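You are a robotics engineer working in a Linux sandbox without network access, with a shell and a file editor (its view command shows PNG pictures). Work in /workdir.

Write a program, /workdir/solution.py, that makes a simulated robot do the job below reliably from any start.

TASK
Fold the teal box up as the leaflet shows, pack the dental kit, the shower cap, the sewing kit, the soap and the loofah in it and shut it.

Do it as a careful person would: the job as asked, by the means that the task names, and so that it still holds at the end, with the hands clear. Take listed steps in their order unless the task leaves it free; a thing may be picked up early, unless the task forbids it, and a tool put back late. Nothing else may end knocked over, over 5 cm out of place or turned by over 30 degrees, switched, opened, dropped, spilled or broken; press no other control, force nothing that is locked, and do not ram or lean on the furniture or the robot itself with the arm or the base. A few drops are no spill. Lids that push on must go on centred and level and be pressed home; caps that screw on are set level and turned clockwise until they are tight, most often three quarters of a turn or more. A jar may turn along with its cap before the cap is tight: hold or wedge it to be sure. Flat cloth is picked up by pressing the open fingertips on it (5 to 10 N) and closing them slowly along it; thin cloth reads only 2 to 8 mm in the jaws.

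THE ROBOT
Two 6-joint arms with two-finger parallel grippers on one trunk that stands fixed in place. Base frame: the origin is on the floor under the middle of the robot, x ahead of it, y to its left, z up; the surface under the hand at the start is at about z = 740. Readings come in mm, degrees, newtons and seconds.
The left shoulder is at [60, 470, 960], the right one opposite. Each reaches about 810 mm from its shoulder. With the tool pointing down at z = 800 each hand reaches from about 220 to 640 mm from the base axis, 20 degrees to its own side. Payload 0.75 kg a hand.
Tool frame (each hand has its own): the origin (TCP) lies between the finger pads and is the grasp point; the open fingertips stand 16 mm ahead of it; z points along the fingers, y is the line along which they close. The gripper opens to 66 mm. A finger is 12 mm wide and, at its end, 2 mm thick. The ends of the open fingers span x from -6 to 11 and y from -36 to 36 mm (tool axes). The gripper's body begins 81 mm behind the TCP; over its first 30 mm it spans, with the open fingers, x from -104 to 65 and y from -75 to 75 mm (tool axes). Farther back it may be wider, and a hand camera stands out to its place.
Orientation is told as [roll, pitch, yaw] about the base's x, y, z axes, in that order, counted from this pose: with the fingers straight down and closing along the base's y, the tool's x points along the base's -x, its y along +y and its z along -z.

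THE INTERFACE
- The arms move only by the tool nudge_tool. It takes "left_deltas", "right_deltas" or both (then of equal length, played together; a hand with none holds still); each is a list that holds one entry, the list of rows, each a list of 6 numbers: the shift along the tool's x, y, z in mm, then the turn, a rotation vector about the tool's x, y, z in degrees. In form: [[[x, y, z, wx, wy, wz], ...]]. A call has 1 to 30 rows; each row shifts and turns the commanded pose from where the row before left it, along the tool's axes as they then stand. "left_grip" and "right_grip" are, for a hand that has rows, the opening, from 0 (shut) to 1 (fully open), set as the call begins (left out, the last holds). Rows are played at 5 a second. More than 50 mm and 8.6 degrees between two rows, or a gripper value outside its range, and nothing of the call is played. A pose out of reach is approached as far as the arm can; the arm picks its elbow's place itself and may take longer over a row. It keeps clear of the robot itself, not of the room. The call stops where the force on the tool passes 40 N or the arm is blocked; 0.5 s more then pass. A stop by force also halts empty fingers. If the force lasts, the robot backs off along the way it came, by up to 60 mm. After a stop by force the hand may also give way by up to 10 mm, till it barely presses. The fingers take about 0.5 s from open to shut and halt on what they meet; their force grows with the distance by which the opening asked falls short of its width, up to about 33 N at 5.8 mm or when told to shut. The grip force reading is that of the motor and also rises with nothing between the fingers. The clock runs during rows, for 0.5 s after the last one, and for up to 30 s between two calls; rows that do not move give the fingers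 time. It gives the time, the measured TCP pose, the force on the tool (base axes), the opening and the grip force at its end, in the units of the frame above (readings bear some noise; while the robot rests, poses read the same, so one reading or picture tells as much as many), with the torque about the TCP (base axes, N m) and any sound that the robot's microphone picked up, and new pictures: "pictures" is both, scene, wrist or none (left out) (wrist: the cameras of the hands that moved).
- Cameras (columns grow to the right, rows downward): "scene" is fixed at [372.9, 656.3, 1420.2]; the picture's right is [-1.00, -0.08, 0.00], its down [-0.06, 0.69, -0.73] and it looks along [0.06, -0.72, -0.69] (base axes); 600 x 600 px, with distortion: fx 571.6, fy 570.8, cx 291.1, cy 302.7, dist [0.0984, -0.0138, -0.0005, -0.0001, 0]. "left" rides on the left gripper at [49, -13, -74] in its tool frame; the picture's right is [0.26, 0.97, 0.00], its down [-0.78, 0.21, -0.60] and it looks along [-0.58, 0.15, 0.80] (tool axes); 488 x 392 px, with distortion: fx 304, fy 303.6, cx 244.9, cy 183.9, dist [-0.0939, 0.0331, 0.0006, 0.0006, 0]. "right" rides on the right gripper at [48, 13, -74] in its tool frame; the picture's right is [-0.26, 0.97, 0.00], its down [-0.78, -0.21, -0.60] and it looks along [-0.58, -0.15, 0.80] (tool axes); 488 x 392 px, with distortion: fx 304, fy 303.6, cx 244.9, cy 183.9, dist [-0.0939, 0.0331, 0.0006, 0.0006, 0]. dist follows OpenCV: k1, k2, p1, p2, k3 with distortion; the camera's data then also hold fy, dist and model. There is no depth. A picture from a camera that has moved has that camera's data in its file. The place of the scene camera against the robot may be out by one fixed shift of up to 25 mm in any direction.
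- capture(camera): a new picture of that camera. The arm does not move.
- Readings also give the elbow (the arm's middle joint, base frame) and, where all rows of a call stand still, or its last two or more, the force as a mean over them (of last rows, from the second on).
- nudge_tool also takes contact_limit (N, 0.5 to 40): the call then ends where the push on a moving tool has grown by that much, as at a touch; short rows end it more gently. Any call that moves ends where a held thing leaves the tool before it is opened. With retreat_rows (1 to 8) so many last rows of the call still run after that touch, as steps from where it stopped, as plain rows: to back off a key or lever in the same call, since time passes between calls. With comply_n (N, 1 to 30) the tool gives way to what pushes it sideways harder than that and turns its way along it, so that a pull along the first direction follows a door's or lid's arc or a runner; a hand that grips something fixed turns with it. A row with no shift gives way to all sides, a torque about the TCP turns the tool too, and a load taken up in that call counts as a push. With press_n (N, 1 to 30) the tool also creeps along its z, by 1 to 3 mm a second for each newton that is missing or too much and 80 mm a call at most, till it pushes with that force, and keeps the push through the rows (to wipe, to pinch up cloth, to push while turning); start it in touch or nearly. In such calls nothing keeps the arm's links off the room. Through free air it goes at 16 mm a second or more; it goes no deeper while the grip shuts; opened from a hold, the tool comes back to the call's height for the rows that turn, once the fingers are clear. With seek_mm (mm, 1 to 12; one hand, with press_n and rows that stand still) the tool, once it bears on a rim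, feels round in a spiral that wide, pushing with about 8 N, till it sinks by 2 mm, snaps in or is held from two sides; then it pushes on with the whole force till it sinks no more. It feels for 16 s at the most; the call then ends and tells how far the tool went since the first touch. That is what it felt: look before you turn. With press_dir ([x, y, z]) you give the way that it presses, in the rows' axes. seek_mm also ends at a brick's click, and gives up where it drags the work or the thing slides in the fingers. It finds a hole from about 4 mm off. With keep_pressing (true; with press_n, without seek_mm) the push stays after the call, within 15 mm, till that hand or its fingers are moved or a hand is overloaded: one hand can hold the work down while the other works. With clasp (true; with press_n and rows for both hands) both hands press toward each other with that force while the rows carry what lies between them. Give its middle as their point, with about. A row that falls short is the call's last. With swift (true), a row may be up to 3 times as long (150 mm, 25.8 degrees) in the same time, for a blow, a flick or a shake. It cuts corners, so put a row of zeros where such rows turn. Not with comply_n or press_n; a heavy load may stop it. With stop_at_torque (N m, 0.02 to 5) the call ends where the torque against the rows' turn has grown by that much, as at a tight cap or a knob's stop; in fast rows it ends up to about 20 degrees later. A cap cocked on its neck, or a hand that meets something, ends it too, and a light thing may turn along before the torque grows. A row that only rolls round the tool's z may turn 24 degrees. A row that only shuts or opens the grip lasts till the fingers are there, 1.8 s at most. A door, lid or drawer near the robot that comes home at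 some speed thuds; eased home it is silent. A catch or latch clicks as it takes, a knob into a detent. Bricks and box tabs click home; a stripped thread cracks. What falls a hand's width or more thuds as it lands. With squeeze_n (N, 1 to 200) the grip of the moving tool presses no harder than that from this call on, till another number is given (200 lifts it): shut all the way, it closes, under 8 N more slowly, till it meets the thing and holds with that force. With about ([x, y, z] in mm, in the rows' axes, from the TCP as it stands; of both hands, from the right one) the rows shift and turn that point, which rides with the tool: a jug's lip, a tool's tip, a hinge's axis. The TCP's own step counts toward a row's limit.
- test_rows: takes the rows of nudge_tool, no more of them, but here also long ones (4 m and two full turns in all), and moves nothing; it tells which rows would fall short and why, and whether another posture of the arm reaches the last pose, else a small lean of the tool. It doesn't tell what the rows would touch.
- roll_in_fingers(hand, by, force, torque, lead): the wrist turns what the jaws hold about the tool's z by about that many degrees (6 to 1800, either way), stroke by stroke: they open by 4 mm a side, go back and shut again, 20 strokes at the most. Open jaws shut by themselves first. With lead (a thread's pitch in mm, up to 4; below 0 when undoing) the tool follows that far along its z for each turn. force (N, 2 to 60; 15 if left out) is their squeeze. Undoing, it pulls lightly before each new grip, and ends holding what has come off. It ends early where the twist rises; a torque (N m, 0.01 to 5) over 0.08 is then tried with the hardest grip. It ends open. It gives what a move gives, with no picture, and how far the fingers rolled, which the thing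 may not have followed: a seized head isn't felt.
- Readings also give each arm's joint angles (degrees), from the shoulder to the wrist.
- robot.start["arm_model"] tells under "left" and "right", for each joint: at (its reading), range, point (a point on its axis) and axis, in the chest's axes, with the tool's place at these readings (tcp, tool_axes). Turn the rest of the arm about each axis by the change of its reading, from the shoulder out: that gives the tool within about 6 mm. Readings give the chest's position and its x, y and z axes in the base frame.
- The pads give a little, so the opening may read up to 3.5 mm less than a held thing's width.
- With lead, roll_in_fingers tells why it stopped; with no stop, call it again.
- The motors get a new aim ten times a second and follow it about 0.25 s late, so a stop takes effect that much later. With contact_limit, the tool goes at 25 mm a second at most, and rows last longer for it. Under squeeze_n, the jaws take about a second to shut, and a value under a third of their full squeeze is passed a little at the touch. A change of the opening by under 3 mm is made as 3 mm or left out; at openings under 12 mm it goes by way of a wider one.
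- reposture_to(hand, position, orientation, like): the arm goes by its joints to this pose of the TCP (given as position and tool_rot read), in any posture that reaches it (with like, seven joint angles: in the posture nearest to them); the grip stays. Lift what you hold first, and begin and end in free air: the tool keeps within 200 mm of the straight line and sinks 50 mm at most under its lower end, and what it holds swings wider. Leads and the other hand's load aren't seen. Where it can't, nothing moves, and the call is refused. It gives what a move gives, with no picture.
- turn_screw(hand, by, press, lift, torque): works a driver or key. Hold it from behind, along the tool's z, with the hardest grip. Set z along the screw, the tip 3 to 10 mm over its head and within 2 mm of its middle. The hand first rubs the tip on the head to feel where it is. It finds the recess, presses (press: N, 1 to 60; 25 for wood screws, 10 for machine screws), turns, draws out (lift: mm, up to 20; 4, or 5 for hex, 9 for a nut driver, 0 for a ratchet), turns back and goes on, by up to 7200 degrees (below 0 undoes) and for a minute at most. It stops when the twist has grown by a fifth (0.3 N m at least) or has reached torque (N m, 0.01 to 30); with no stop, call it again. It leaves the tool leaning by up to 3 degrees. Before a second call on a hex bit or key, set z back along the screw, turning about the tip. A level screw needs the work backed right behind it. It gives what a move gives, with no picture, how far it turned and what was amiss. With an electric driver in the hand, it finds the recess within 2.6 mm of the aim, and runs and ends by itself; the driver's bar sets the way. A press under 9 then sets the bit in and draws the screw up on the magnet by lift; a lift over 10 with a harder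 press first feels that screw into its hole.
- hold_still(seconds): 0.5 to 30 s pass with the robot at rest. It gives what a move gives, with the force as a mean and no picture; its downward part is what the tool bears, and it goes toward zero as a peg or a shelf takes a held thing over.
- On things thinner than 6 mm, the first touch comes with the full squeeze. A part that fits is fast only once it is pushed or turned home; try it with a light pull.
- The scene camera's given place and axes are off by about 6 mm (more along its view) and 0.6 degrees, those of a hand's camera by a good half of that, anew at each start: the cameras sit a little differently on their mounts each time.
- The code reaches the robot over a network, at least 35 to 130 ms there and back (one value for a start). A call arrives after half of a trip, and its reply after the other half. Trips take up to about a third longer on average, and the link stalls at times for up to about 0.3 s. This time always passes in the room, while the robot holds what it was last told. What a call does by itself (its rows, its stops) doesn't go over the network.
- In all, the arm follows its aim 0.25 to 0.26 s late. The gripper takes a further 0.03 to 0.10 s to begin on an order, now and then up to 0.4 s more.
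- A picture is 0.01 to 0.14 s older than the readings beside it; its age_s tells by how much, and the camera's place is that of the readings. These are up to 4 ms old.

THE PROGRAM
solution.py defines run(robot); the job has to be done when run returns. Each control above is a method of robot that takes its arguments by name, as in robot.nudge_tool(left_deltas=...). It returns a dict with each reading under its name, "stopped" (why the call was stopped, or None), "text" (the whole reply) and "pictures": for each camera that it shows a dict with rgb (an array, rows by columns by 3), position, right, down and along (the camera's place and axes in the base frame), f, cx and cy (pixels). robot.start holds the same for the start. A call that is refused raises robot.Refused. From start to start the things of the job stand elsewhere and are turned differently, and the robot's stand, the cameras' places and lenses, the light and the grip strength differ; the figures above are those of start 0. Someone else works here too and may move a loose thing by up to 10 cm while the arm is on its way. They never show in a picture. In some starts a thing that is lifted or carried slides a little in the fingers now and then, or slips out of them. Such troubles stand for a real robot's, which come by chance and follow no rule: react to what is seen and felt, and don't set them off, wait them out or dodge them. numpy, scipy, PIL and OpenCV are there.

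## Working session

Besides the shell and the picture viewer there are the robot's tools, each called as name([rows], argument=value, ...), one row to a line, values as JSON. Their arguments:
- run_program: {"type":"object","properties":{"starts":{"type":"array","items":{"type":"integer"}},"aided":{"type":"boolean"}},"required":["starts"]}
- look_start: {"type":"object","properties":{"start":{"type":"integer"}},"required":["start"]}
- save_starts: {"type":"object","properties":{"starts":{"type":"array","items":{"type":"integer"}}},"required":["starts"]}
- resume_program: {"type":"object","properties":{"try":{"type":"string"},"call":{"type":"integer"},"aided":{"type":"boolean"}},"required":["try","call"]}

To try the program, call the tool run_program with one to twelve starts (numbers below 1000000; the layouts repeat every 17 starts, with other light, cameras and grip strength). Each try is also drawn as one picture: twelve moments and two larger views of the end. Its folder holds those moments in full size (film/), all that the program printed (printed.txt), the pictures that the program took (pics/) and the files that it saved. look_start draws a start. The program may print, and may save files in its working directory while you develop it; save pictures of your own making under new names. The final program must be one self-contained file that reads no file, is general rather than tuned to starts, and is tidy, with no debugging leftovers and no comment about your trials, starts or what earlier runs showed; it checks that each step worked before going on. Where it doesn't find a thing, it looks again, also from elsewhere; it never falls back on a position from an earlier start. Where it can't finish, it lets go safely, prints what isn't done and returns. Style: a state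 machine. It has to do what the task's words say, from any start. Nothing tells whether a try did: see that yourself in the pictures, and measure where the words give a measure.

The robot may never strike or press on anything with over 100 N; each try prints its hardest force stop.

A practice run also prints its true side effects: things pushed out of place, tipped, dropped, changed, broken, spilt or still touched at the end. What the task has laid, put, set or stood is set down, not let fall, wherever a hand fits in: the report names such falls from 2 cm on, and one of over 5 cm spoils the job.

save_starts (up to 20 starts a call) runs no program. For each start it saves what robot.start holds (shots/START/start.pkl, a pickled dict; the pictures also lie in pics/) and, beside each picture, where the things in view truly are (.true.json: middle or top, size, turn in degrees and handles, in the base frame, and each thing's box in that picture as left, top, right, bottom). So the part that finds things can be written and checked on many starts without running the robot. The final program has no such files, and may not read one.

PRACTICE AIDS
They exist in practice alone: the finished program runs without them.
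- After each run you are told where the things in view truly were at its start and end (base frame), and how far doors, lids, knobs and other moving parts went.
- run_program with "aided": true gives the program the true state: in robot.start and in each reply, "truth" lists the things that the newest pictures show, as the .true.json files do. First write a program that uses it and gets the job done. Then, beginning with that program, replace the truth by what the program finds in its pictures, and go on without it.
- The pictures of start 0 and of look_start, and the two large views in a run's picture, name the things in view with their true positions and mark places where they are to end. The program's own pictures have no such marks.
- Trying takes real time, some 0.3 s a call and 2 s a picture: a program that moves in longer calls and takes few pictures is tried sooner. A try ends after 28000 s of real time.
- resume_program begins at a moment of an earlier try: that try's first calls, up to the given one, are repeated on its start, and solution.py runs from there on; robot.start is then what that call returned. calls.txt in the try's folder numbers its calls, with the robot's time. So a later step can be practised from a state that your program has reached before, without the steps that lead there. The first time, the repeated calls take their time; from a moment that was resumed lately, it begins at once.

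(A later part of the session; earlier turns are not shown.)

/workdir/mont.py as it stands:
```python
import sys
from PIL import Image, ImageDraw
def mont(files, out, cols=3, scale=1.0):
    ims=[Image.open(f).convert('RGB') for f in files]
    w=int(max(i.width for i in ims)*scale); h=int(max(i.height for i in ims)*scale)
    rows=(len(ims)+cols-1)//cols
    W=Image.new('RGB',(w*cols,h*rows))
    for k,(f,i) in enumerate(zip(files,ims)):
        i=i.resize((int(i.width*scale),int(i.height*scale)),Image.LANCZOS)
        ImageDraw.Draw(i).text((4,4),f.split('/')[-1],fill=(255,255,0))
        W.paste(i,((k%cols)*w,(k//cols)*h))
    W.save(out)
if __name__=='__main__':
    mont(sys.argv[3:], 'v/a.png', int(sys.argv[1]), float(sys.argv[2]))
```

View /workdir/v/a.png

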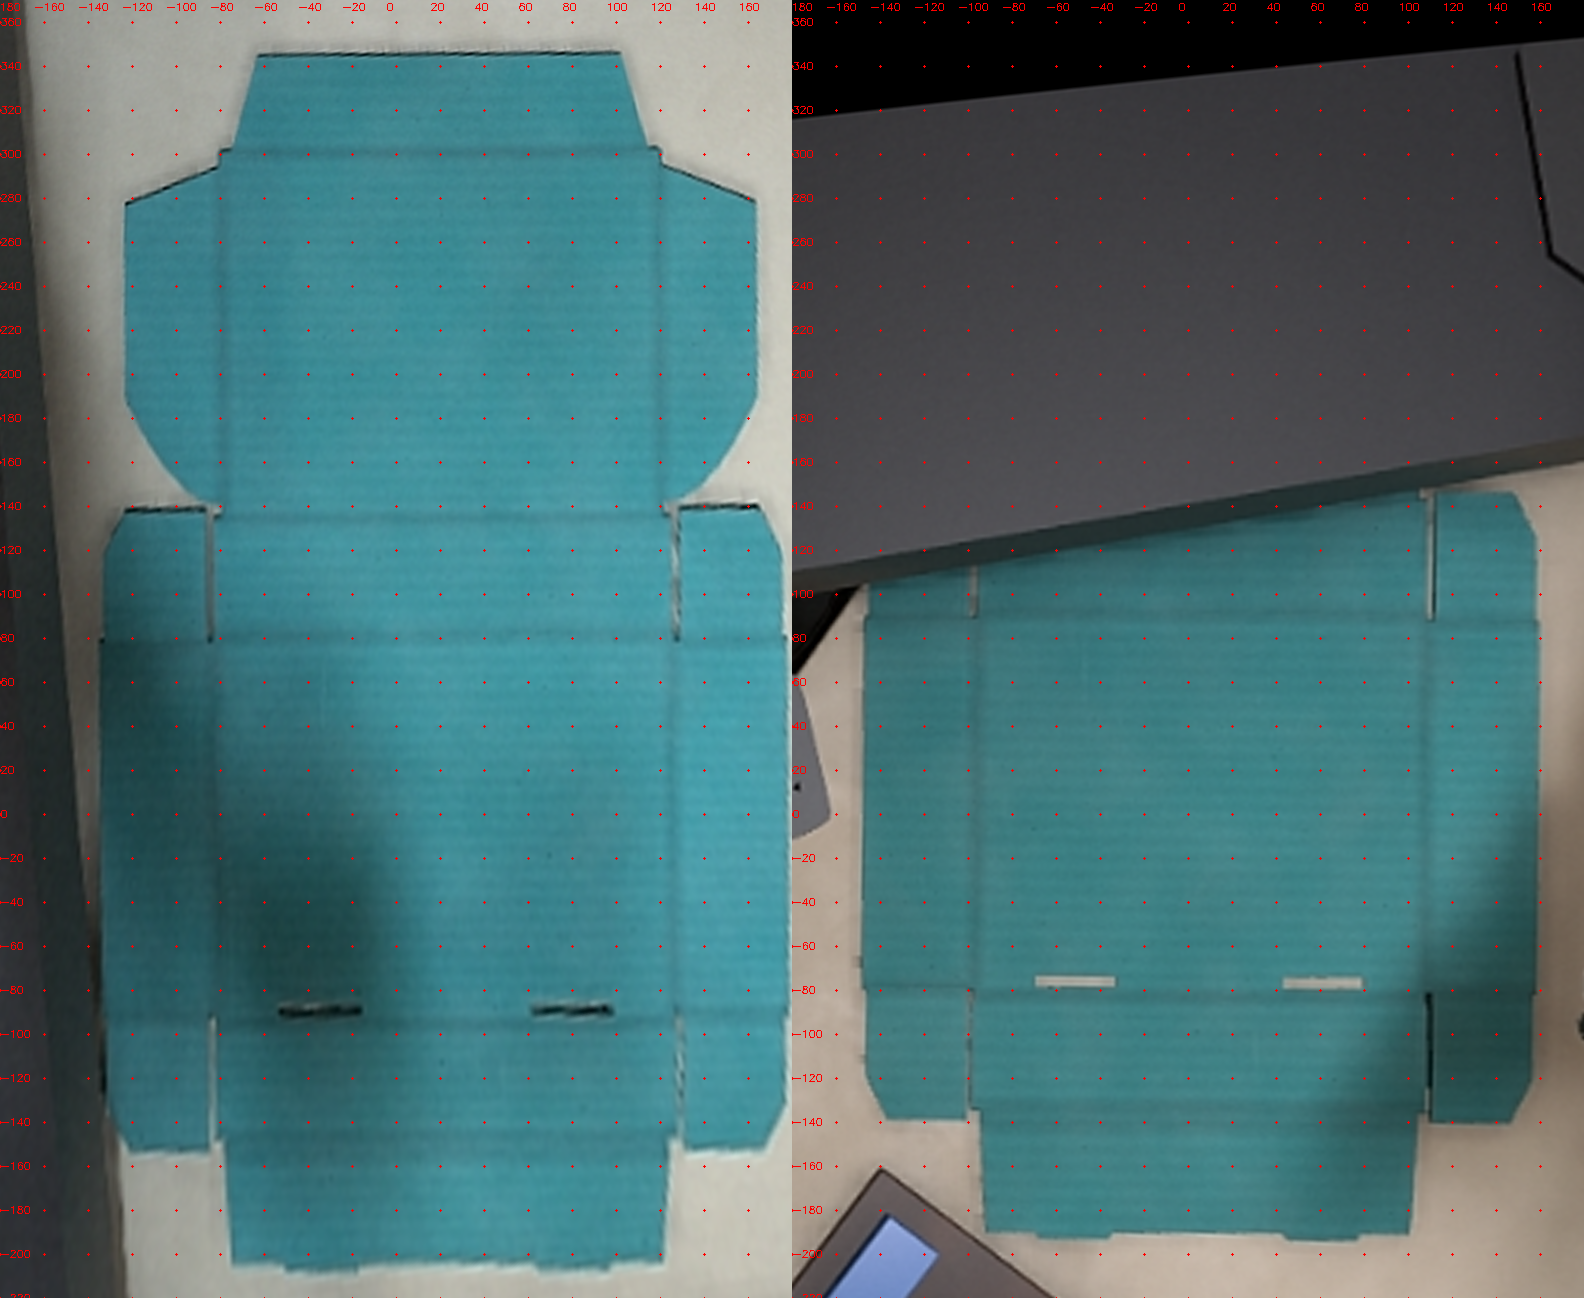

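View /workdir/runs/003_start0/film.png

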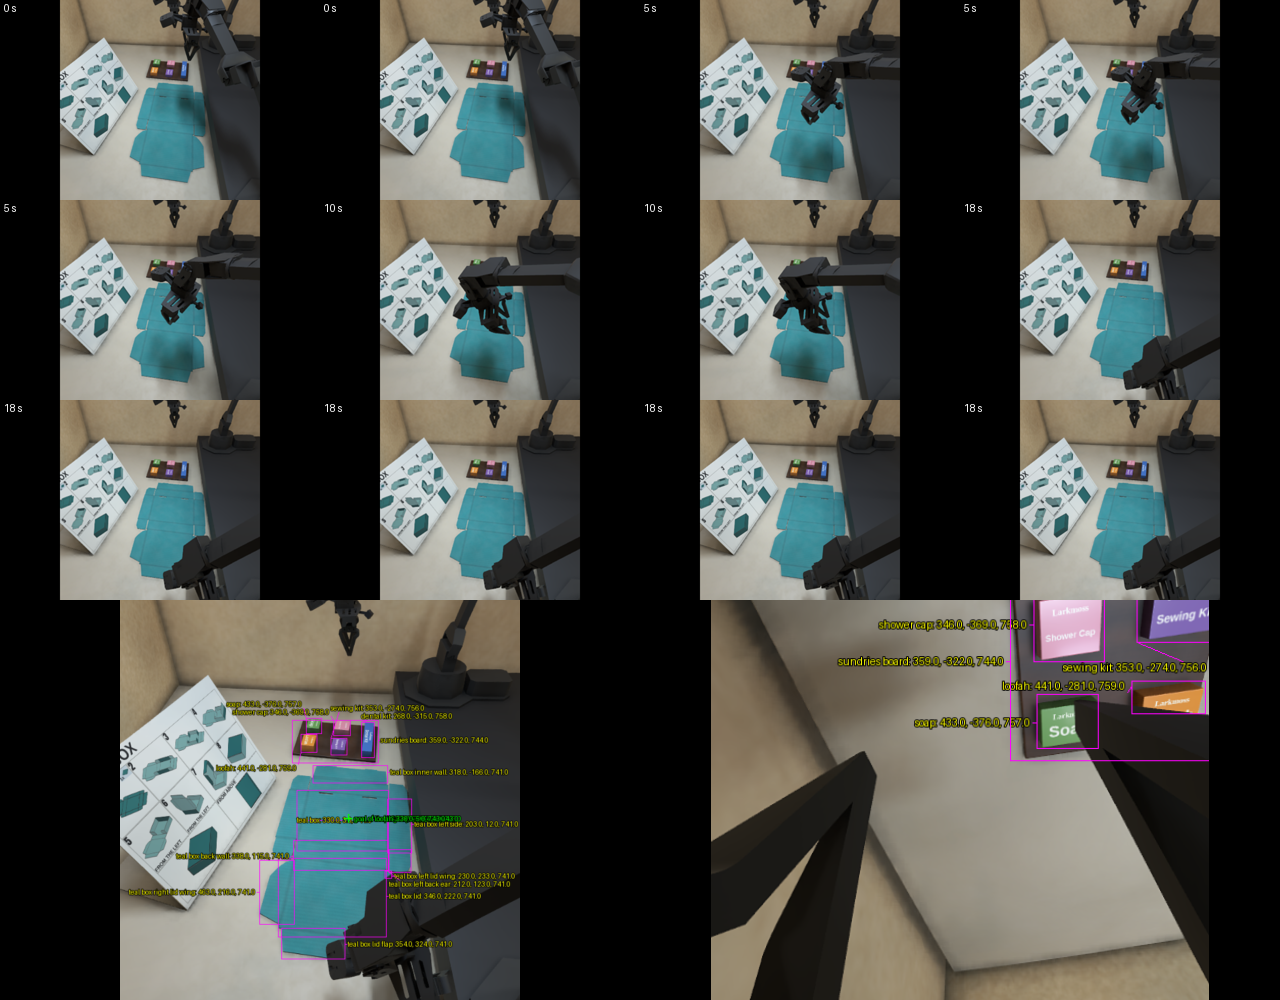

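```bash
cd /workdir; python3 --version; python3 -c "
import pkgutil; print([m.name for m in pkgutil.iter_modules() if m.ispkg][:200])" | tr -d "'" | fold -w 200 | tail -8; which gcc g++; python3 -c "
from PIL import Image; print(Image.open('runs/003_start0/film/05_10s.png').size)"; df -h /workdir | tail -1
```

```text
Python 3.13.15
[cv2, __phello__, _pyrepl, asyncio, collections, concurrent, ctypes, curses, dbm, email, encodings, ensurepip, html, http, idlelib, importlib, json, logging, multiprocessing, pathlib, pydoc_data, re, 
sqlite3, sysconfig, test, tkinter, tomllib, turtledemo, unittest, urllib, venv, wsgiref, xml, xmlrpc, zipfile, zoneinfo, OpenGL, PIL, absl, etils, fsspec, glfw, importlib_resources, mujoco, numpy, sci
py, zipp]
(640, 400)
/dev/vda        252G  1.4G   80G   2% /which: no gcc in (/usr/local/sbin:/usr/local/bin:/usr/sbin:/usr/bin:/sbin:/bin)
which: no g++ in (/usr/local/sbin:/usr/local/bin:/usr/sbin:/usr/bin:/sbin:/bin)
```

```bash
cd /workdir; python3 -c "import mujoco; print(mujoco.__version__)"; cat > lib.py <<'EOF'
import os, sys, json, time
import numpy as np, cv2
from scipy.spatial.transform import Rotation as Rot
np.set_printoptions(precision=1, suppress=True, linewidth=200)
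DOWN = np.diag([-1., 1., -1.])
def rot(axis, deg):
    a = np.eye(3)['xyz'.index(axis)] if isinstance(axis, str) else np.asarray(axis, float) / np.linalg.norm(axis)
    return Rot.from_rotvec(a * np.radians(deg)).as_matrix()
def T(p=(0, 0, 0), R=np.eye(3)):
    M = np.eye(4); M[:3, :3] = R; M[:3, 3] = p; return M
def inv(M): return T(-M[:3, :3].T @ M[:3, 3], M[:3, :3].T)
def ap(M, P): return np.asarray(P, float) @ M[:3, :3].T + M[:3, 3]
def E(r, p, y): return Rot.from_euler('xyz', [r, p, y], degrees=True).as_matrix() @ DOWN
def eul(M): return Rot.from_matrix(M[:3, :3] @ DOWN).as_euler('xyz', degrees=True)
def unit(v): v = np.asarray(v, float); return v / np.linalg.norm(v)
def rvec(R): return np.degrees(Rot.from_matrix(R[:3, :3]).as_rotvec())
def frame(z, y):
    z = unit(z); y = unit(np.asarray(y, float) - z * (z @ np.asarray(y, float))); return np.column_stack([np.cross(y, z), y, z])
def between(A, B, t):
    return T(A[:3, 3] + t * (B[:3, 3] - A[:3, 3]), A[:3, :3] @ Rot.from_rotvec(np.radians(rvec(A[:3, :3].T @ B[:3, :3])) * t).as_matrix())
def line(A, B, mm=30., deg=8.):
    n = max(1, int(np.ceil(max(np.linalg.norm(B[:3, 3] - A[:3, 3]) / mm, np.linalg.norm(rvec(A[:3, :3].T @ B[:3, :3])) / deg) - 1e-9)))
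    return [between(A, B, (i + 1) / n) for i in range(n)]
SH = {'left': np.array([60., 470, 960]), 'right': np.array([60., -470, 960])}
def ik(hand, M):
    w = M[:3, 3] - 199.7 * M[:3, 2] - SH[hand]
    head = np.arctan2(w[1], w[0]); r = np.hypot(w[0], w[1]); d = np.hypot(r, w[2])
    dd = min(d, 605.8)
    bend = np.arccos((dd * dd - 305.9 ** 2 - 300 ** 2) / (2 * 305.9 * 300))
    up = np.arctan2(r, w[2]) - np.arctan2(300 * np.sin(bend), 305.9 + 300 * np.cos(bend))
    F = rot('z', np.degrees(head)) @ rot('y', np.degrees(up + bend))
    a, b, c = Rot.from_matrix(F.T @ M[:3, :3]).as_euler('ZYZ', degrees=True)
    return np.array([np.degrees(head), np.degrees(up) - 11.3, np.degrees(bend) + 11.3, a, b, c]), d
class Bot:
    def __init__(s, robot, cmd=None):
        s.robot = robot; s.r = robot.start; s.truth = {}; s.pics = {}; s.take(robot.start)
        s.cmd = cmd or {h: s.pose(h) for h in SH}
    def take(s, r):
        if 'left_position' in r: s.r = r
        s.pics.update(r.get('pictures') or {})
        s.now = {t['name'].replace('teal box ', ''): t for t in r.get('truth') or []}
        s.truth.update(s.now)
        return r
    def pose(s, h): return T(s.r[h + '_position'], E(*s.r[h + '_tool_rot']))
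    def force(s, h): return np.array(s.r[h + '_wrist_force'])
    def play(s, paths, grip=None, **kw):
        n = max(map(len, paths.values()))
        for i in range(0, n, 30):
            args = dict(kw); ends = {}
            if i + 30 < n: args.pop('pictures', None)
            for h, path in paths.items():
                path = (list(path) + [path[-1]] * (n - len(path)))[i:i + 30]
                A = s.cmd[h]; rows = []
                for B in path:
                    d = inv(A) @ B; rows.append([float(v) for v in (*d[:3, 3], *rvec(d))]); A = B
                args[h + '_deltas'] = [rows]; ends[h] = A
                if grip and h in grip: args[h + '_grip'] = float(grip[h])
            r = s.take(s.robot.nudge_tool(**args))
            s.cmd.update(ends)
            if r['stopped'] or 'out of reach' in r['text']:
                print('   !!', r['stopped'], [l for l in r['text'].split('\n') if 'reach' in l])
                for h in paths: s.cmd[h] = s.pose(h)
                break
        return r
    def go(s, h, *goals, mm=30., deg=8., grip=None, **kw):
        path = [s.cmd[h]]
        for G in goals: path += line(path[-1], G, mm, deg)
        return s.play({h: path[1:]}, None if grip is None else {h: grip}, **kw)
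    def by(s, h, d, **kw):
        return s.go(h, T(d) @ s.cmd[h], **kw)
    def look(s, cam):
        s.take(s.robot.capture(camera=cam)); return s.pics[cam]
    def box(s):
        b = s.truth['teal box']; return T([*b['centre'][:2], 740], rot('z', b['yaw']))
    def show(s, tag, h):
        r = s.r; snd = [l for l in r['text'].split('\n') if 'sound' in l or 'heard' in l]
        b = s.now.get('teal box')
        print(tag, h[0], 'cmd', s.cmd[h][:3, 3], 'err', s.pose(h)[:3, 3] - s.cmd[h][:3, 3], rvec(s.pose(h) @ inv(s.cmd[h])), 'F', s.force(h), 'w', r[h + '_gripper_width'], r[h + '_gripper_force'],
              b and (b['centre'], b['yaw'], b['tilt']), {''.join(w[0] for w in k.split()): t['now'] for k, t in s.now.items() if abs(t.get('now', 0)) > .5}, *snd)
EOF
cat > solution.py <<'EOF'
import sys; sys.path.insert(0, '/workdir')
from lib import *
def run(robot):
    b = Bot(robot)
    for h in SH: print(h, ik(h, b.pose(h)), b.r[h + '_joint angles'])
    b.go('left', T([360, 30, 860], E(0, 0, 0)))
    Rr = rot('z', 90) @ E(0, -50, 0)
    b.go('right', T([340, -300, 950], rot('z', 60) @ E(0, -30, 0)), T([345, -120, 890], Rr))
    b.look('right')
    b.go('left', T([360, 30, 860], E(0, 0, -90)))
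    b.look('right')
    b.go('left', T([360, 30, 860], E(0, 0, -90)), grip=0)
    b.go('left', T([360, 30, 860], E(0, 0, -90)))
    b.look('right'); b.look('left')
    for h in SH: print(h, ik(h, b.pose(h)), b.r[h + '_joint angles'])
    b.go('left', T([340, 30, 785], E(0, 0, -90)))
    b.show('', 'left')
    for i in range(14):
        b.by('left', [0, 0, -3]); b.show('', 'left')
        if i in (6, 13): b.look('right')
    for i in range(12):
        b.by('left', [3, 0, 0]); b.show('', 'left')
    b.look('scene'); b.show('', 'left')
    for i in range(6):
        b.by('left', [0, 0, 4]); b.show('', 'left')
EOF
```

```text
3.10.0
```

run_program(starts=[0], aided=true)

```text
start 0: the program ran to its end; ended at 38 s after 45 calls; force stops 0; side effects: welcome is still touched; picture: runs/004_start0/film.png
truly, at the start (base frame, mm): teal box middle [330.0, 3.0, 741.0], turned -4.0 degrees; dental kit middle [268.0, -315.0, 758.0], turned 85.0 degrees; teal box inside top [330.0, 5.0, 743.0], turned -4.0 degrees; shower cap middle [346.0, -369.0, 758.0], turned 85.0 degrees; sewing kit middle [353.0, -274.0, 756.0], turned 85.0 degrees; soap middle [433.0, -376.0, 757.0], turned 85.0 degrees; loofah middle [441.0, -281.0, 759.0], turned 85.0 degrees; sundries board middle [359.0, -322.0, 744.0], turned 85.0 degrees; teal box left side middle [203.0, 12.0, 741.0], turned to 0.0 degrees (shut 90.0, open 0.0); teal box front wall middle [322.0, -109.0, 741.0], turned to -0.0 degrees (shut 90.0, open 0.0); teal box left front ear middle [195.0, -100.0, 741.0], turned to -0.0 degrees (shut 90.0, open 0.0); teal box wall top middle [320.0, -138.0, 741.0], turned to -0.0 degrees (shut 90.0, open 0.0); teal box back wall middle [338.0, 115.0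, 741.0], turned to -0.0 degrees (shut 90.0, open 0.0); teal box inner wall middle [318.0, -166.0, 741.0], turned to -0.0 degrees (shut 90.0, open 0.0); teal box left back ear middle [212.0, 123.0, 741.0], turned to 0.0 degrees (shut 90.0, open 0.0); teal box right side middle [457.0, -6.0, 741.0], turned to 0.0 degrees (shut 90.0, open 0.0)
truly, at the end (base frame, mm): teal box middle [355.0, -6.0, 741.0], turned -4.0 degrees; dental kit middle [268.0, -315.0, 758.0], turned 85.0 degrees; teal box inside top [355.0, -4.0, 743.0], turned -4.0 degrees; shower cap middle [346.0, -369.0, 758.0], turned 85.0 degrees; soap middle [433.0, -376.0, 757.0], turned 85.0 degrees; loofah middle [441.0, -281.0, 759.0], turned 85.0 degrees; teal box back wall middle [363.0, 106.0, 741.0], turned to -0.0 degrees (shut 90.0, open 0.0); teal box right side middle [482.0, -15.0, 742.0], turned to 0.0 degrees (shut 90.0, open 0.0); teal box right back ear middle [490.0, 96.0, 742.0], turned to 0.0 degrees (shut 90.0, open 0.0); teal box front wall middle [347.0, -118.0, 742.0], turned to 0.0 degrees (shut 90.0, open 0.0); teal box left side middle [228.0, 3.0, 742.0], turned to 0.0 degrees (shut 90.0, open 0.0); teal box wall top middle [345.0, -147.0, 742.0], turned to 0.0 degrees (shut 90.0, open 0.0); teal box inner wall middle [343.0, -175.0, 742.0], turned to 0.0 degrees (shut 90.0, open 0.0); teal box left back ear middle [236.0, 114.0, 742.0], turned to 0.0 degrees (shut 90.0, open 0.0); teal box right front ear middle [474.0, -127.0, 742.0], turned to 0.0 degrees (shut 90.0, open 0.0); teal box lid middle [371.0, 213.0, 741.0], turned to -0.0 degrees (shut 90.0, open 0.0)
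truly, parts that move: teal box left side turns from 90 (shut) to 0 (open) degrees: 0 at the start, 0 to 0 on the way, 0 at the end; teal box front wall turns from 90 (shut) to 0 (open) degrees: -0 at the start, -0 to -0 on the way, 0 at the end; teal box left front ear turns from 90 (shut) to 0 (open) degrees: -0 at the start, -0 to -0 on the way, 0 at the end; teal box wall top turns from 90 (shut) to 0 (open) degrees: -0 at the start, -0 to -0 on the way, 0 at the end; teal box back wall turns from 90 (shut) to 0 (open) degrees: -0 at the start, -0 to -0 on the way, -0 at the end; teal box inner wall turns from 90 (shut) to 0 (open) degrees: -0 at the start, -0 to -0 on the way, 0 at the end; teal box left back ear turns from 90 (shut) to 0 (open) degrees: 0 at the start, 0 to 0 on the way, 0 at the end; teal box right side turns from 90 (shut) to 0 (open) degrees: 0 at the start, 0 to 0 on the way, 0 at the end
, 2.0, 741.0], -4.0, 0) {}
 l cmd [343.  30. 743.] err [-0.3 -6.1 18.2] [-1.2 -0.6  0. ] F [-7.1 11.1 21.5] w 0.0 25.3 ([332.0, 0.0, 741.0], -4.0, 0) {}
 l cmd [346.  30. 743.] err [-2.1 -7.7 18.1] [-1.4 -0.7 -0.1] F [-8.2 12.  20.2] w 0.0 25.6 ([333.0, -2.0, 741.0], -4.0, 0) {}
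 l cmd [349.  30. 743.] err [-3.4 -9.3 18. ] [-1.4 -0.7 -0.2] F [-8.3 10.8 18.8] w 0.0 25.9 ([335.0, -4.0, 741.0], -4.0, 0) {}
 l cmd [352.  30. 743.] err [ -5.5 -10.2  18.1] [-1.4 -0.6 -0.4] F [-10.   11.9  18.6] w 0.0 24.8 ([336.0, -4.0, 741.0], -4.0, 0) {}
 l cmd [355.  30. 743.] err [ -7.5 -11.   18.2] [-1.3 -0.5 -0.5] F [-10.4  10.   16.8] w 0.0 25.0 ([337.0, -5.0, 741.0], -4.0, 0) {}
 l cmd [358.  30. 743.] err [ -9.5 -11.7  18.2] [-1.4 -0.5 -0.7] F [-9.5 10.4 17.1] w 0.0 24.6 ([338.0, -6.0, 741.0], -4.0, 0) {}
 l cmd [361.  30. 743.] err [-10.3 -12.6  18.2] [-1.4 -0.5 -0.9] F [-9.5  9.7 18. ] w 0.0 25.2 ([340.0, -7.0, 741.0], -4.0, 0) {}
 l cmd [364.  30. 743.] err [-11.  -14.   18.1] [-1.5 -0.5 -1. ] F [-10.3   9.8  16.8] w 0.0 24.9 ([342.0, -8.0, 741.0], -4.0, 0) {}
 l cmd [367.  30. 743.] err [-12.7 -14.6  18.2] [-1.6 -0.5 -1.1] F [-10.4   9.2  17.6] w 0.0 25.2 ([344.0, -9.0, 741.0], -4.0, 0) {}
 l cmd [370.  30. 743.] err [-13.4 -15.3  18. ] [-1.7 -0.5 -1.2] F [-10.    8.1  16.7] w 0.0 25.1 ([346.0, -9.0, 741.0], -4.0, 0) {}
 l cmd [373.  30. 743.] err [-13.1 -16.4  18.4] [-1.7 -0.5 -1.3] F [-10.7   8.3  17.4] w 0.0 25.3 ([349.0, -10.0, 741.0], -4.0, 0) {}
 l cmd [376.  30. 743.] err [-14.5 -16.6  18.2] [-1.6 -0.4 -1.4] F [-11.1   6.9  14.7] w 0.0 25.0 ([351.0, -11.0, 741.0], -4.0, 0) {}
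 l cmd [376.  30. 743.] err [-14.5 -16.6  18.2] [-1.6 -0.4 -1.4] F [-11.1   6.9  14.7] w 0.0 25.0 ([351.0, -11.0, 741.0], -4.0, 0) {}
 l cmd [376.  30. 747.] err [-13.6 -16.5  14.1] [-1.5 -0.3 -1.4] F [-8.8  6.1 10. ] w 0.0 25.0 ([352.0, -10.0, 741.0], -4.0, 0) {}
 l cmd [376.  30. 751.] err [-11.6 -14.7  10.2] [-1.4 -0.3 -1.3] F [-6.1  1.6  7.5] w 0.0 24.6 ([354.0, -9.0, 741.0], -4.0, 0) {}
 l cmd [376.  30. 755.] err [-6.4 -9.6  6. ] [-1.  -0.2 -0.7] F [-0.6  0.4  0.9] w 0.0 24.3 ([355.0, -7.0, 742.0], -4.0, 0) {}
 l cmd [376.  30. 759.] err [ 0.9 -2.5  2.3] [-0.6 -0.   0.2] F [0.6 0.4 0.5] w 0.0 25.2 ([355.0, -7.0, 742.0], -4.0, 0) {}
 l cmd [376.  30. 763.] err [ 0.2 -1.4 -2.2] [-0.3  0.2  0.2] F [ 4.3 -5.9 -2.2] w 0.0 25.1 ([355.0, -6.0, 741.0], -4.0, 0) {}
 l cmd [376.  30. 767.] err [-0.5 -0.3 -5.7] [-0.   0.4  0.2] F [ 6.6 -9.1 -4.1] w 0.0 25.5 ([355.0, -6.0, 741.0], -4.0, 0) {}
```

```bash
cd /workdir; head -22 runs/004_start0/printed.txt | cut -c1-170; ls runs/004_start0/pics/*.png; python3 mont.py 2 1.5 $(ls runs/004_start0/pics/*right.png | sed -n '2,5p')
```

```text
left (array([-64.9,  50. ,  14.8,  -0.1, 116.3, -64.5]), np.float64(605.6215361559168)) [64.9, 50.1, 0.0, 14.7, 0.1, 116.3, 64.5]
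right (array([  2.3, -11.5, 119.7,  -0.1,  72.5,   2.2]), np.float64(354.48435779854094)) [2.3, -11.4, 0.0, 119.5, -0.1, 72.6, 2.2]
left (array([-55.8,  41.5,  64.5,  -0.2,  73.7,  34.3]), np.float64(541.7111765781254)) [55.8, 41.6, 0.0, 64.5, 0.2, 73.7, -34.3]
right (array([  34.5,   15.4,  120.7,   77.2,   39.9, -117.1]), np.float64(350.1966555269327)) [34.4, 15.5, 0.0, 120.6, 77.1, 39.8, -117.0]
 l cmd [340.  30. 785.] err [ 2.6 -4.3  8.2] [-0.7 -0.2 -0.1] F [ 1.6 -1.9  2.5] w 0.0 25.9 ([330.0, 3.0, 741.0], -4.0, 0) {}
 l cmd [340.  30. 782.] err [ 2.4 -4.   8.5] [-0.8 -0.3  0. ] F [ 1.3 -1.6  2.6] w 0.0 24.8 ([330.0, 3.0, 741.0], -4.0, 0) {}
 l cmd [340.  30. 779.] err [ 1.8 -3.5  8.3] [-0.8 -0.3  0. ] F [ 1.6 -0.9  2.3] w 0.0 25.0 ([330.0, 3.0, 741.0], -4.0, 0) {}
 l cmd [340.  30. 776.] err [ 1.2 -3.5  7.2] [-0.7 -0.2  0. ] F [ 1.3 -0.3  2.2] w 0.0 25.0 ([330.0, 3.0, 741.0], -4.0, 0) {}
 l cmd [340.  30. 773.] err [ 0.6 -2.7  6.1] [-0.5 -0.1  0. ] F [-0.6  1.6  2.1] w 0.0 24.8 ([330.0, 3.0, 741.0], -4.0, 0) {}
 l cmd [340.  30. 770.] err [ 1.4 -3.3  7.7] [-0.8 -0.3  0. ] F [ 1.  -2.1  2.5] w 0.0 25.3 ([330.0, 3.0, 741.0], -4.0, 0) {}
 l cmd [340.  30. 767.] err [ 1.5 -3.6  7.9] [-0.8 -0.3  0. ] F [ 0.8 -0.2  3. ] w 0.0 24.9 ([330.0, 3.0, 741.0], -4.0, 0) {}
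 l cmd [340.  30. 764.] err [ 1.2 -3.1  8.7] [-0.8 -0.3  0. ] F [ 0.8 -2.   3.2] w 0.0 25.0 ([330.0, 3.0, 741.0], -4.0, 0) {}
 l cmd [340.  30. 761.] err [ 0.8 -3.1  8.3] [-0.7 -0.2  0. ] F [-0.3 -1.2  2.4] w 0.0 25.5 ([330.0, 3.0, 741.0], -4.0, 0) {}
 l cmd [340.  30. 758.] err [ 1.1 -3.2  8.2] [-0.8 -0.3  0. ] F [ 1.9 -1.2  3.8] w 0.0 24.7 ([330.0, 3.0, 741.0], -4.0, 0) {}
 l cmd [340.  30. 755.] err [ 1.4 -3.4  7.2] [-0.8 -0.3  0. ] F [ 0.6 -1.6  3.1] w 0.0 24.9 ([330.0, 3.0, 741.0], -4.0, 0) {}
 l cmd [340.  30. 752.] err [ 1.  -3.3  9.1] [-0.7 -0.2  0. ] F [-1.6  4.   5.9] w 0.0 24.9 ([330.0, 3.0, 741.0], -4.0, 0) {}
 l cmd [340.  30. 749.] err [ 1.2 -3.5 12. ] [-0.8 -0.3  0. ] F [-2.8  5.1 14. ] w 0.0 25.6 ([330.0, 3.0, 741.0], -4.0, 0) {}
 l cmd [340.  30. 746.] err [ 1.3 -3.6 15. ] [-0.8 -0.3  0. ] F [-6.  11.  17.4] w 0.0 25.0 ([331.0, 2.0, 741.0], -4.0, 0) {}
 l cmd [340.  30. 743.] err [ 1.7 -4.3 18.1] [-1.  -0.4  0. ] F [-6.8 10.8 20.2] w 0.0 25.5 ([331.0, 2.0, 741.0], -4.0, 0) {}
 l cmd [343.  30. 743.] err [-0.3 -6.1 18.2] [-1.2 -0.6  0. ] F [-7.1 11.1 21.5] w 0.0 25.3 ([332.0, 0.0, 741.0], -4.0, 0) {}
 l cmd [346.  30. 743.] err [-2.1 -7.7 18.1] [-1.4 -0.7 -0.1] F [-8.2 12.  20.2] w 0.0 25.6 ([333.0, -2.0, 741.0], -4.0, 0) {}
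 l cmd [349.  30. 743.] err [-3.4 -9.3 18. ] [-1.4 -0.7 -0.2] F [-8.3 10.8 18.8] w 0.0 25.9 ([335.0, -4.0, 741.0], -4.0, 0) {}
runs/004_start0/pics/000_left.png
runs/004_start0/pics/000_right.png
runs/004_start0/pics/000_scene.png
runs/004_start0/pics/004_right.png
runs/004_start0/pics/006_right.png
runs/004_start0/pics/010_right.png
runs/004_start0/pics/011_left.png
runs/004_start0/pics/021_right.png
runs/004_start0/pics/030_right.png
runs/004_start0/pics/045_scene.png
```

View /workdir/v/a.png

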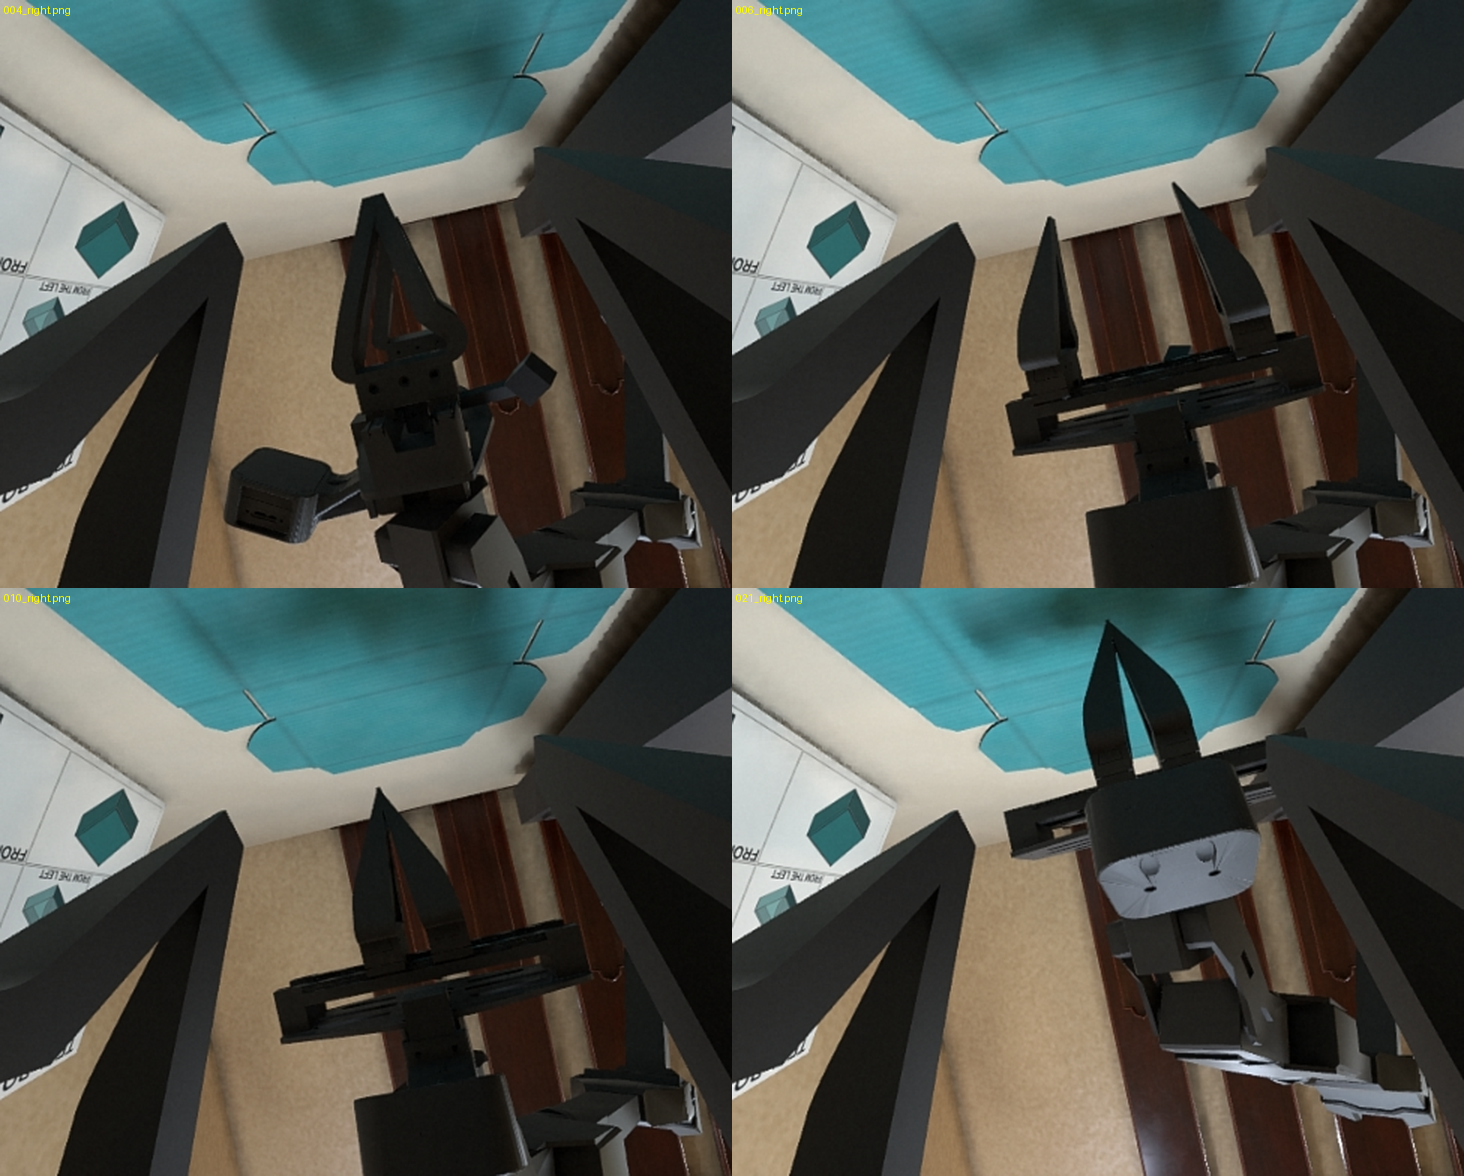

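```bash
cd /workdir; cat > solution.py <<'EOF'
import sys; sys.path.insert(0, '/workdir')
from lib import *
import pickle
def run(robot):
    b = Bot(robot)
    rng = np.random.default_rng(1); log = []
    B = b.box()
    def rec(h, pic=False):
        log.append(dict(h=h, cmd=b.cmd[h], pose=b.pose(h), q=b.r[h + '_joint angles'], F=b.force(h), tq=b.r[h + '_wrist_torque'], pic=b.pics[h] if pic else None, box=B))
    for h, c, yaw in (('left', [340, 150, 880], -40), ('right', [300, -110, 880], 50)):
        for k in range(14):
            G = T(c + rng.uniform(-1, 1, 3) * [40, 40, 50], rot('z', yaw + rng.uniform(-60, 60)) @ E(rng.uniform(-20, 20), rng.uniform(-15, 25), 0))
            if ik(h, G)[1] > 590: continue
            b.go(h, G, pictures='wrist'); rec(h, True)
            for j in range(3):
                b.go(h, G @ T(rng.normal(0, 9, 3), Rot.from_rotvec(rng.normal(0, .04, 3)).as_matrix()), mm=5, deg=2, **({'pictures': 'wrist'} if j == 2 else {})); rec(h, j == 2)
        b.go(h, T(SH[h] * [0, .8, 0] + [330, 0, 1000], E(0, 0, 0)))
    pickle.dump(log, open('log.pkl', 'wb'))
EOF
```

```text
(no output)
```

run_program(starts=[0,7], aided=true)

```text
start 0: the program ran to its end; ended at 186 s after 114 calls; force stops 0; side effects: none; picture: runs/005_start0/film.png
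truly, at the start (base frame, mm): teal box middle [330.0, 3.0, 741.0], turned -4.0 degrees; dental kit middle [268.0, -315.0, 758.0], turned 85.0 degrees; teal box inside top [330.0, 5.0, 743.0], turned -4.0 degrees; shower cap middle [346.0, -369.0, 758.0], turned 85.0 degrees; sewing kit middle [353.0, -274.0, 756.0], turned 85.0 degrees; soap middle [433.0, -376.0, 757.0], turned 85.0 degrees; loofah middle [441.0, -281.0, 759.0], turned 85.0 degrees; sundries board middle [359.0, -322.0, 744.0], turned 85.0 degrees; teal box left side middle [203.0, 12.0, 741.0], turned to 0.0 degrees (shut 90.0, open 0.0); teal box front wall middle [322.0, -109.0, 741.0], turned to -0.0 degrees (shut 90.0, open 0.0); teal box left front ear middle [195.0, -100.0, 741.0], turned to -0.0 degrees (shut 90.0, open 0.0); teal box wall top middle [320.0, -138.0, 741.0], turned to -0.0 degrees (shut 90.0, open 0.0); teal box back wall middle [338.0, 115.0, 741.0], turned to -0.0 degrees (shut 90.0, open 0.0); teal box inner wall middle [318.0, -166.0, 741.0], turned to -0.0 degrees (shut 90.0, open 0.0); teal box left back ear middle [212.0, 123.0, 741.0], turned to 0.0 degrees (shut 90.0, open 0.0); teal box right side middle [457.0, -6.0, 741.0], turned to 0.0 degrees (shut 90.0, open 0.0)
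truly, at the end (base frame, mm): teal box middle [330.0, 3.0, 741.0], turned -4.0 degrees; dental kit middle [268.0, -315.0, 758.0], turned 85.0 degrees; teal box inside top [330.0, 5.0, 743.0], turned -4.0 degrees; shower cap middle [346.0, -369.0, 758.0], turned 85.0 degrees; sewing kit middle [353.0, -274.0, 756.0], turned 85.0 degrees; soap middle [433.0, -376.0, 757.0], turned 85.0 degrees; loofah middle [441.0, -281.0, 759.0], turned 85.0 degrees; teal box lid flap middle [354.0, 324.0, 741.0], turned to 0.0 degrees (shut 90.0, open 0.0); sundries board middle [359.0, -322.0, 744.0], turned 85.0 degrees; teal box lid middle [346.0, 222.0, 741.0], turned to 0.0 degrees (shut 90.0, open 0.0); teal box left lid wing middle [230.0, 233.0, 741.0], turned to 0.0 degrees (shut 90.0, open 0.0); teal box right lid wing middle [463.0, 216.0, 741.0], turned to 0.0 degrees (shut 90.0, open 0.0); teal box inner wall middle [318.0, -166.0, 741.0], turned to -0.0 degrees (shut 90.0, open 0.0); teal box wall top middle [320.0, -138.0, 741.0], turned to -0.0 degrees (shut 90.0, open 0.0); teal box back wall middle [338.0, 115.0, 741.0], turned to -0.0 degrees (shut 90.0, open 0.0); teal box front wall middle [322.0, -109.0, 741.0], turned to -0.0 degrees (shut 90.0, open 0.0)
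truly, parts that move: teal box left side turns from 90 (shut) to 0 (open) degrees: 0 at the start, 0 to 0 on the way, 0 at the end; teal box front wall turns from 90 (shut) to 0 (open) degrees: -0 at the start, -0 to -0 on the way, -0 at the end; teal box left front ear turns from 90 (shut) to 0 (open) degrees: -0 at the start, -0 to -0 on the way, -0 at the end; teal box wall top turns from 90 (shut) to 0 (open) degrees: -0 at the start, -0 to -0 on the way, -0 at the end; teal box back wall turns from 90 (shut) to 0 (open) degrees: -0 at the start, -0 to -0 on the way, -0 at the end; teal box inner wall turns from 90 (shut) to 0 (open) degrees: -0 at the start, -0 to -0 on the way, -0 at the end; teal box left back ear turns from 90 (shut) to 0 (open) degrees: 0 at the start, 0 to 0 on the way, 0 at the end; teal box right side turns from 90 (shut) to 0 (open) degrees: 0 at the start, 0 to 0 on the way, 0 at the end

start 7: the program ran to its end; ended at 183 s after 114 calls; force stops 0; side effects: none; picture: runs/005_start7/film.png
truly, at the start (base frame, mm): teal box middle [379.0, 50.0, 741.0], turned 11.0 degrees; dental kit middle [334.0, -379.0, 758.0], turned 101.0 degrees; teal box inside top [379.0, 52.0, 743.0], turned 11.0 degrees; shower cap middle [424.0, -411.0, 758.0], turned 101.0 degrees; sewing kit middle [406.0, -317.0, 756.0], turned 101.0 degrees; soap middle [510.0, -395.0, 757.0], turned 101.0 degrees; loofah middle [492.0, -300.0, 759.0], turned 101.0 degrees; teal box left front ear middle [277.0, -85.0, 741.0], turned to -0.0 degrees (shut 90.0, open 0.0); teal box left side middle [255.0, 25.0, 741.0], turned to 0.0 degrees (shut 90.0, open 0.0); teal box front wall middle [402.0, -60.0, 741.0], turned to -0.0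 degrees (shut 90.0, open 0.0); teal box wall top middle [407.0, -88.0, 741.0], turned to -0.0 degrees (shut 90.0, open 0.0); teal box inner wall middle [413.0, -116.0, 741.0], turned to -0.0 degrees (shut 90.0, open 0.0); teal box left back ear middle [233.0, 135.0, 741.0], turned to 0.0 degrees (shut 90.0, open 0.0); teal box back wall middle [357.0, 160.0, 741.0], turned to -0.0 degrees (shut 90.0, open 0.0); teal box right front ear middle [526.0, -35.0, 741.0], turned to -0.0 degrees (shut 90.0, open 0.0); teal box right side middle [504.0, 75.0, 741.0], turned to 0.0 degrees (shut 90.0, open 0.0)
truly, at the end (base frame, mm): teal box middle [379.0, 50.0, 741.0], turned 11.0 degrees; dental kit middle [334.0, -379.0, 758.0], turned 101.0 degrees; teal box inside top [379.0, 52.0, 743.0], turned 11.0 degrees; shower cap middle [424.0, -411.0, 758.0], turned 101.0 degrees; sewing kit middle [406.0, -317.0, 756.0], turned 101.0 degrees; soap middle [510.0, -395.0, 757.0], turned 101.0 degrees; loofah middle [492.0, -300.0, 759.0], turned 101.0 degrees; teal box lid flap middle [315.0, 366.0, 741.0], turned to 0.0 degrees (shut 90.0, open 0.0); sundries board middle [425.0, -362.0, 744.0], turned 101.0 degrees; teal box lid middle [336.0, 265.0, 741.0], turned to -0.0 degrees (shut 90.0, open 0.0); teal box right lid wing middle [450.0, 292.0, 741.0], turned to 0.0 degrees (shut 90.0, open 0.0); teal box left lid wing middle [221.0, 245.0, 741.0], turned to 0.0 degrees (shut 90.0, open 0.0); teal box back wall middle [357.0, 160.0, 741.0], turned to -0.0 degrees (shut 90.0, open 0.0); teal box right back ear middle [482.0, 185.0, 741.0], turned to 0.0 degrees (shut 90.0, open 0.0); teal box left back ear middle [233.0, 135.0, 741.0], turned to 0.0 degrees (shut 90.0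, open 0.0); teal box inner wall middle [413.0, -116.0, 741.0], turned to -0.0 degrees (shut 90.0, open 0.0)
truly, parts that move: teal box left front ear turns from 90 (shut) to 0 (open) degrees: -0 at the start, -0 to -0 on the way, -0 at the end; teal box left side turns from 90 (shut) to 0 (open) degrees: 0 at the start, 0 to 0 on the way, 0 at the end; teal box front wall turns from 90 (shut) to 0 (open) degrees: -0 at the start, -0 to -0 on the way, -0 at the end; teal box wall top turns from 90 (shut) to 0 (open) degrees: -0 at the start, -0 to -0 on the way, -0 at the end; teal box inner wall turns from 90 (shut) to 0 (open) degrees: -0 at the start, -0 to -0 on the way, -0 at the end; teal box left back ear turns from 90 (shut) to 0 (open) degrees: 0 at the start, 0 to 0 on the way, 0 at the end; teal box back wall turns from 90 (shut) to 0 (open) degrees: -0 at the start, -0 to -0 on the way, -0 at the end; teal box right front ear turns from 90 (shut) to 0 (open) degrees: -0 at the start, -0 to -0 on the way, -0 at the end
```

```bash
cd /workdir; grep -c . runs/005_start*/printed.txt; cat > an1.py <<'EOF'
from lib import *
import pickle
import matplotlib
EOF
cat > an1.py <<'EOF'
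from lib import *
import pickle
np.set_printoptions(precision=2)
for s in (0,7):
    log=pickle.load(open(f'runs/005_start{s}/log.pkl','rb'))
    for h in SH:
        L=[l for l in log if l['h']==h]
        qc=np.array([ik(h,l['cmd'])[0] for l in L]); qm=np.array([ik(h,l['pose'])[0] for l in L])
        lag=(qc-qm+180)%360-180; dq=np.diff(qm,axis=0,prepend=qm[:1])
        print(s,h,len(L))
        for j in range(6):
            p=dq[:,j]>.15; m=dq[:,j]<-.15; small=np.arange(len(L))%4!=0
            print('  j',j,'small+ %.2f %.2f  small- %.2f %.2f | big+ %.2f %.2f big- %.2f %.2f'%tuple(v for k in (p&small,m&small,p&~small,m&~small) for v in (lag[k,j].mean(),lag[k,j].std())), 'stuck',(~p&~m).sum())
EOF
python3 an1.py;  python3 mont.py 5 0.7 $(ls runs/005_start0/pics/*t.png | sed -n '3~3p')
```

```text
runs/005_start0/printed.txt:0
runs/005_start7/printed.txt:0
0 left 56
  j 0 small+ 0.14 0.09  small- -0.27 0.09 | big+ -0.02 0.16 big- -0.16 0.11 stuck 7
  j 1 small+ 0.72 0.21  small- -0.81 0.31 | big+ 0.69 0.19 big- -0.66 0.22 stuck 16
  j 2 small+ 0.16 0.38  small- -0.67 0.32 | big+ 0.20 0.31 big- -0.55 0.43 stuck 5
  j 3 small+ 0.70 0.13  small- 0.26 0.20 | big+ 0.63 0.13 big- 0.25 0.17 stuck 4
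  j 4 small+ 0.41 0.26  small- -0.12 0.21 | big+ 0.28 0.34 big- -0.10 0.35 stuck 4
  j 5 small+ -0.11 0.23  small- -0.56 0.20 | big+ -0.02 0.25 big- -0.60 0.15 stuck 1
0 right 56
  j 0 small+ 0.19 0.10  small- -0.17 0.10 | big+ 0.15 0.12 big- -0.10 0.11 stuck 1
  j 1 small+ -0.00 0.14  small- -1.57 0.27 | big+ -0.24 0.48 big- -1.46 0.09 stuck 17
  j 2 small+ 0.52 0.21  small- -0.52 0.23 | big+ 0.45 0.33 big- -0.27 0.49 stuck 8
  j 3 small+ 0.87 0.17  small- 0.51 0.22 | big+ 0.97 0.22 big- 0.30 0.14 stuck 5
  j 4 small+ 0.01 0.18  small- -0.50 0.20 | big+ 0.03 0.38 big- -0.69 0.34 stuck 4
  j 5 small+ -0.14 0.25  small- -0.49 0.26 | big+ -0.10 0.15 big- -0.50 0.24 stuck 2
7 left 56
  j 0 small+ 0.13 0.10  small- -0.23 0.12 | big+ -0.00 0.07 big- -0.19 0.09 stuck 8
  j 1 small+ 0.68 0.10  small- -0.81 0.35 | big+ 0.64 0.17 big- -0.76 0.11 stuck 14
  j 2 small+ 0.35 0.26  small- -0.60 0.15 | big+ 0.32 0.15 big- -0.48 0.42 stuck 6
  j 3 small+ 0.66 0.14  small- 0.38 0.19 | big+ 0.60 0.06 big- 0.42 0.12 stuck 3
  j 4 small+ 0.29 0.16  small- -0.14 0.15 | big+ 0.26 0.31 big- -0.06 0.35 stuck 4
  j 5 small+ -0.24 0.24  small- -0.59 0.19 | big+ -0.04 0.15 big- -0.76 0.22 stuck 2
7 right 56
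  j 0 small+ 0.28 0.09  small- -0.09 0.07 | big+ 0.21 0.10 big- -0.06 0.09 stuck 2
  j 1 small+ 0.06 0.11  small- -1.39 0.22 | big+ -0.05 0.44 big- -1.36 0.20 stuck 15
  j 2 small+ 0.44 0.14  small- -0.37 0.19 | big+ 0.57 0.17 big- -0.30 0.63 stuck 7
  j 3 small+ 0.57 0.13  small- 0.15 0.11 | big+ 0.70 0.14 big- 0.01 0.10 stuck 5
  j 4 small+ -0.08 0.16  small- -0.37 0.17 | big+ -0.08 0.39 big- -0.48 0.17 stuck 4
  j 5 small+ 0.05 0.17  small- -0.25 0.18 | big+ 0.01 0.11 big- -0.33 0.15 stuck 1
```

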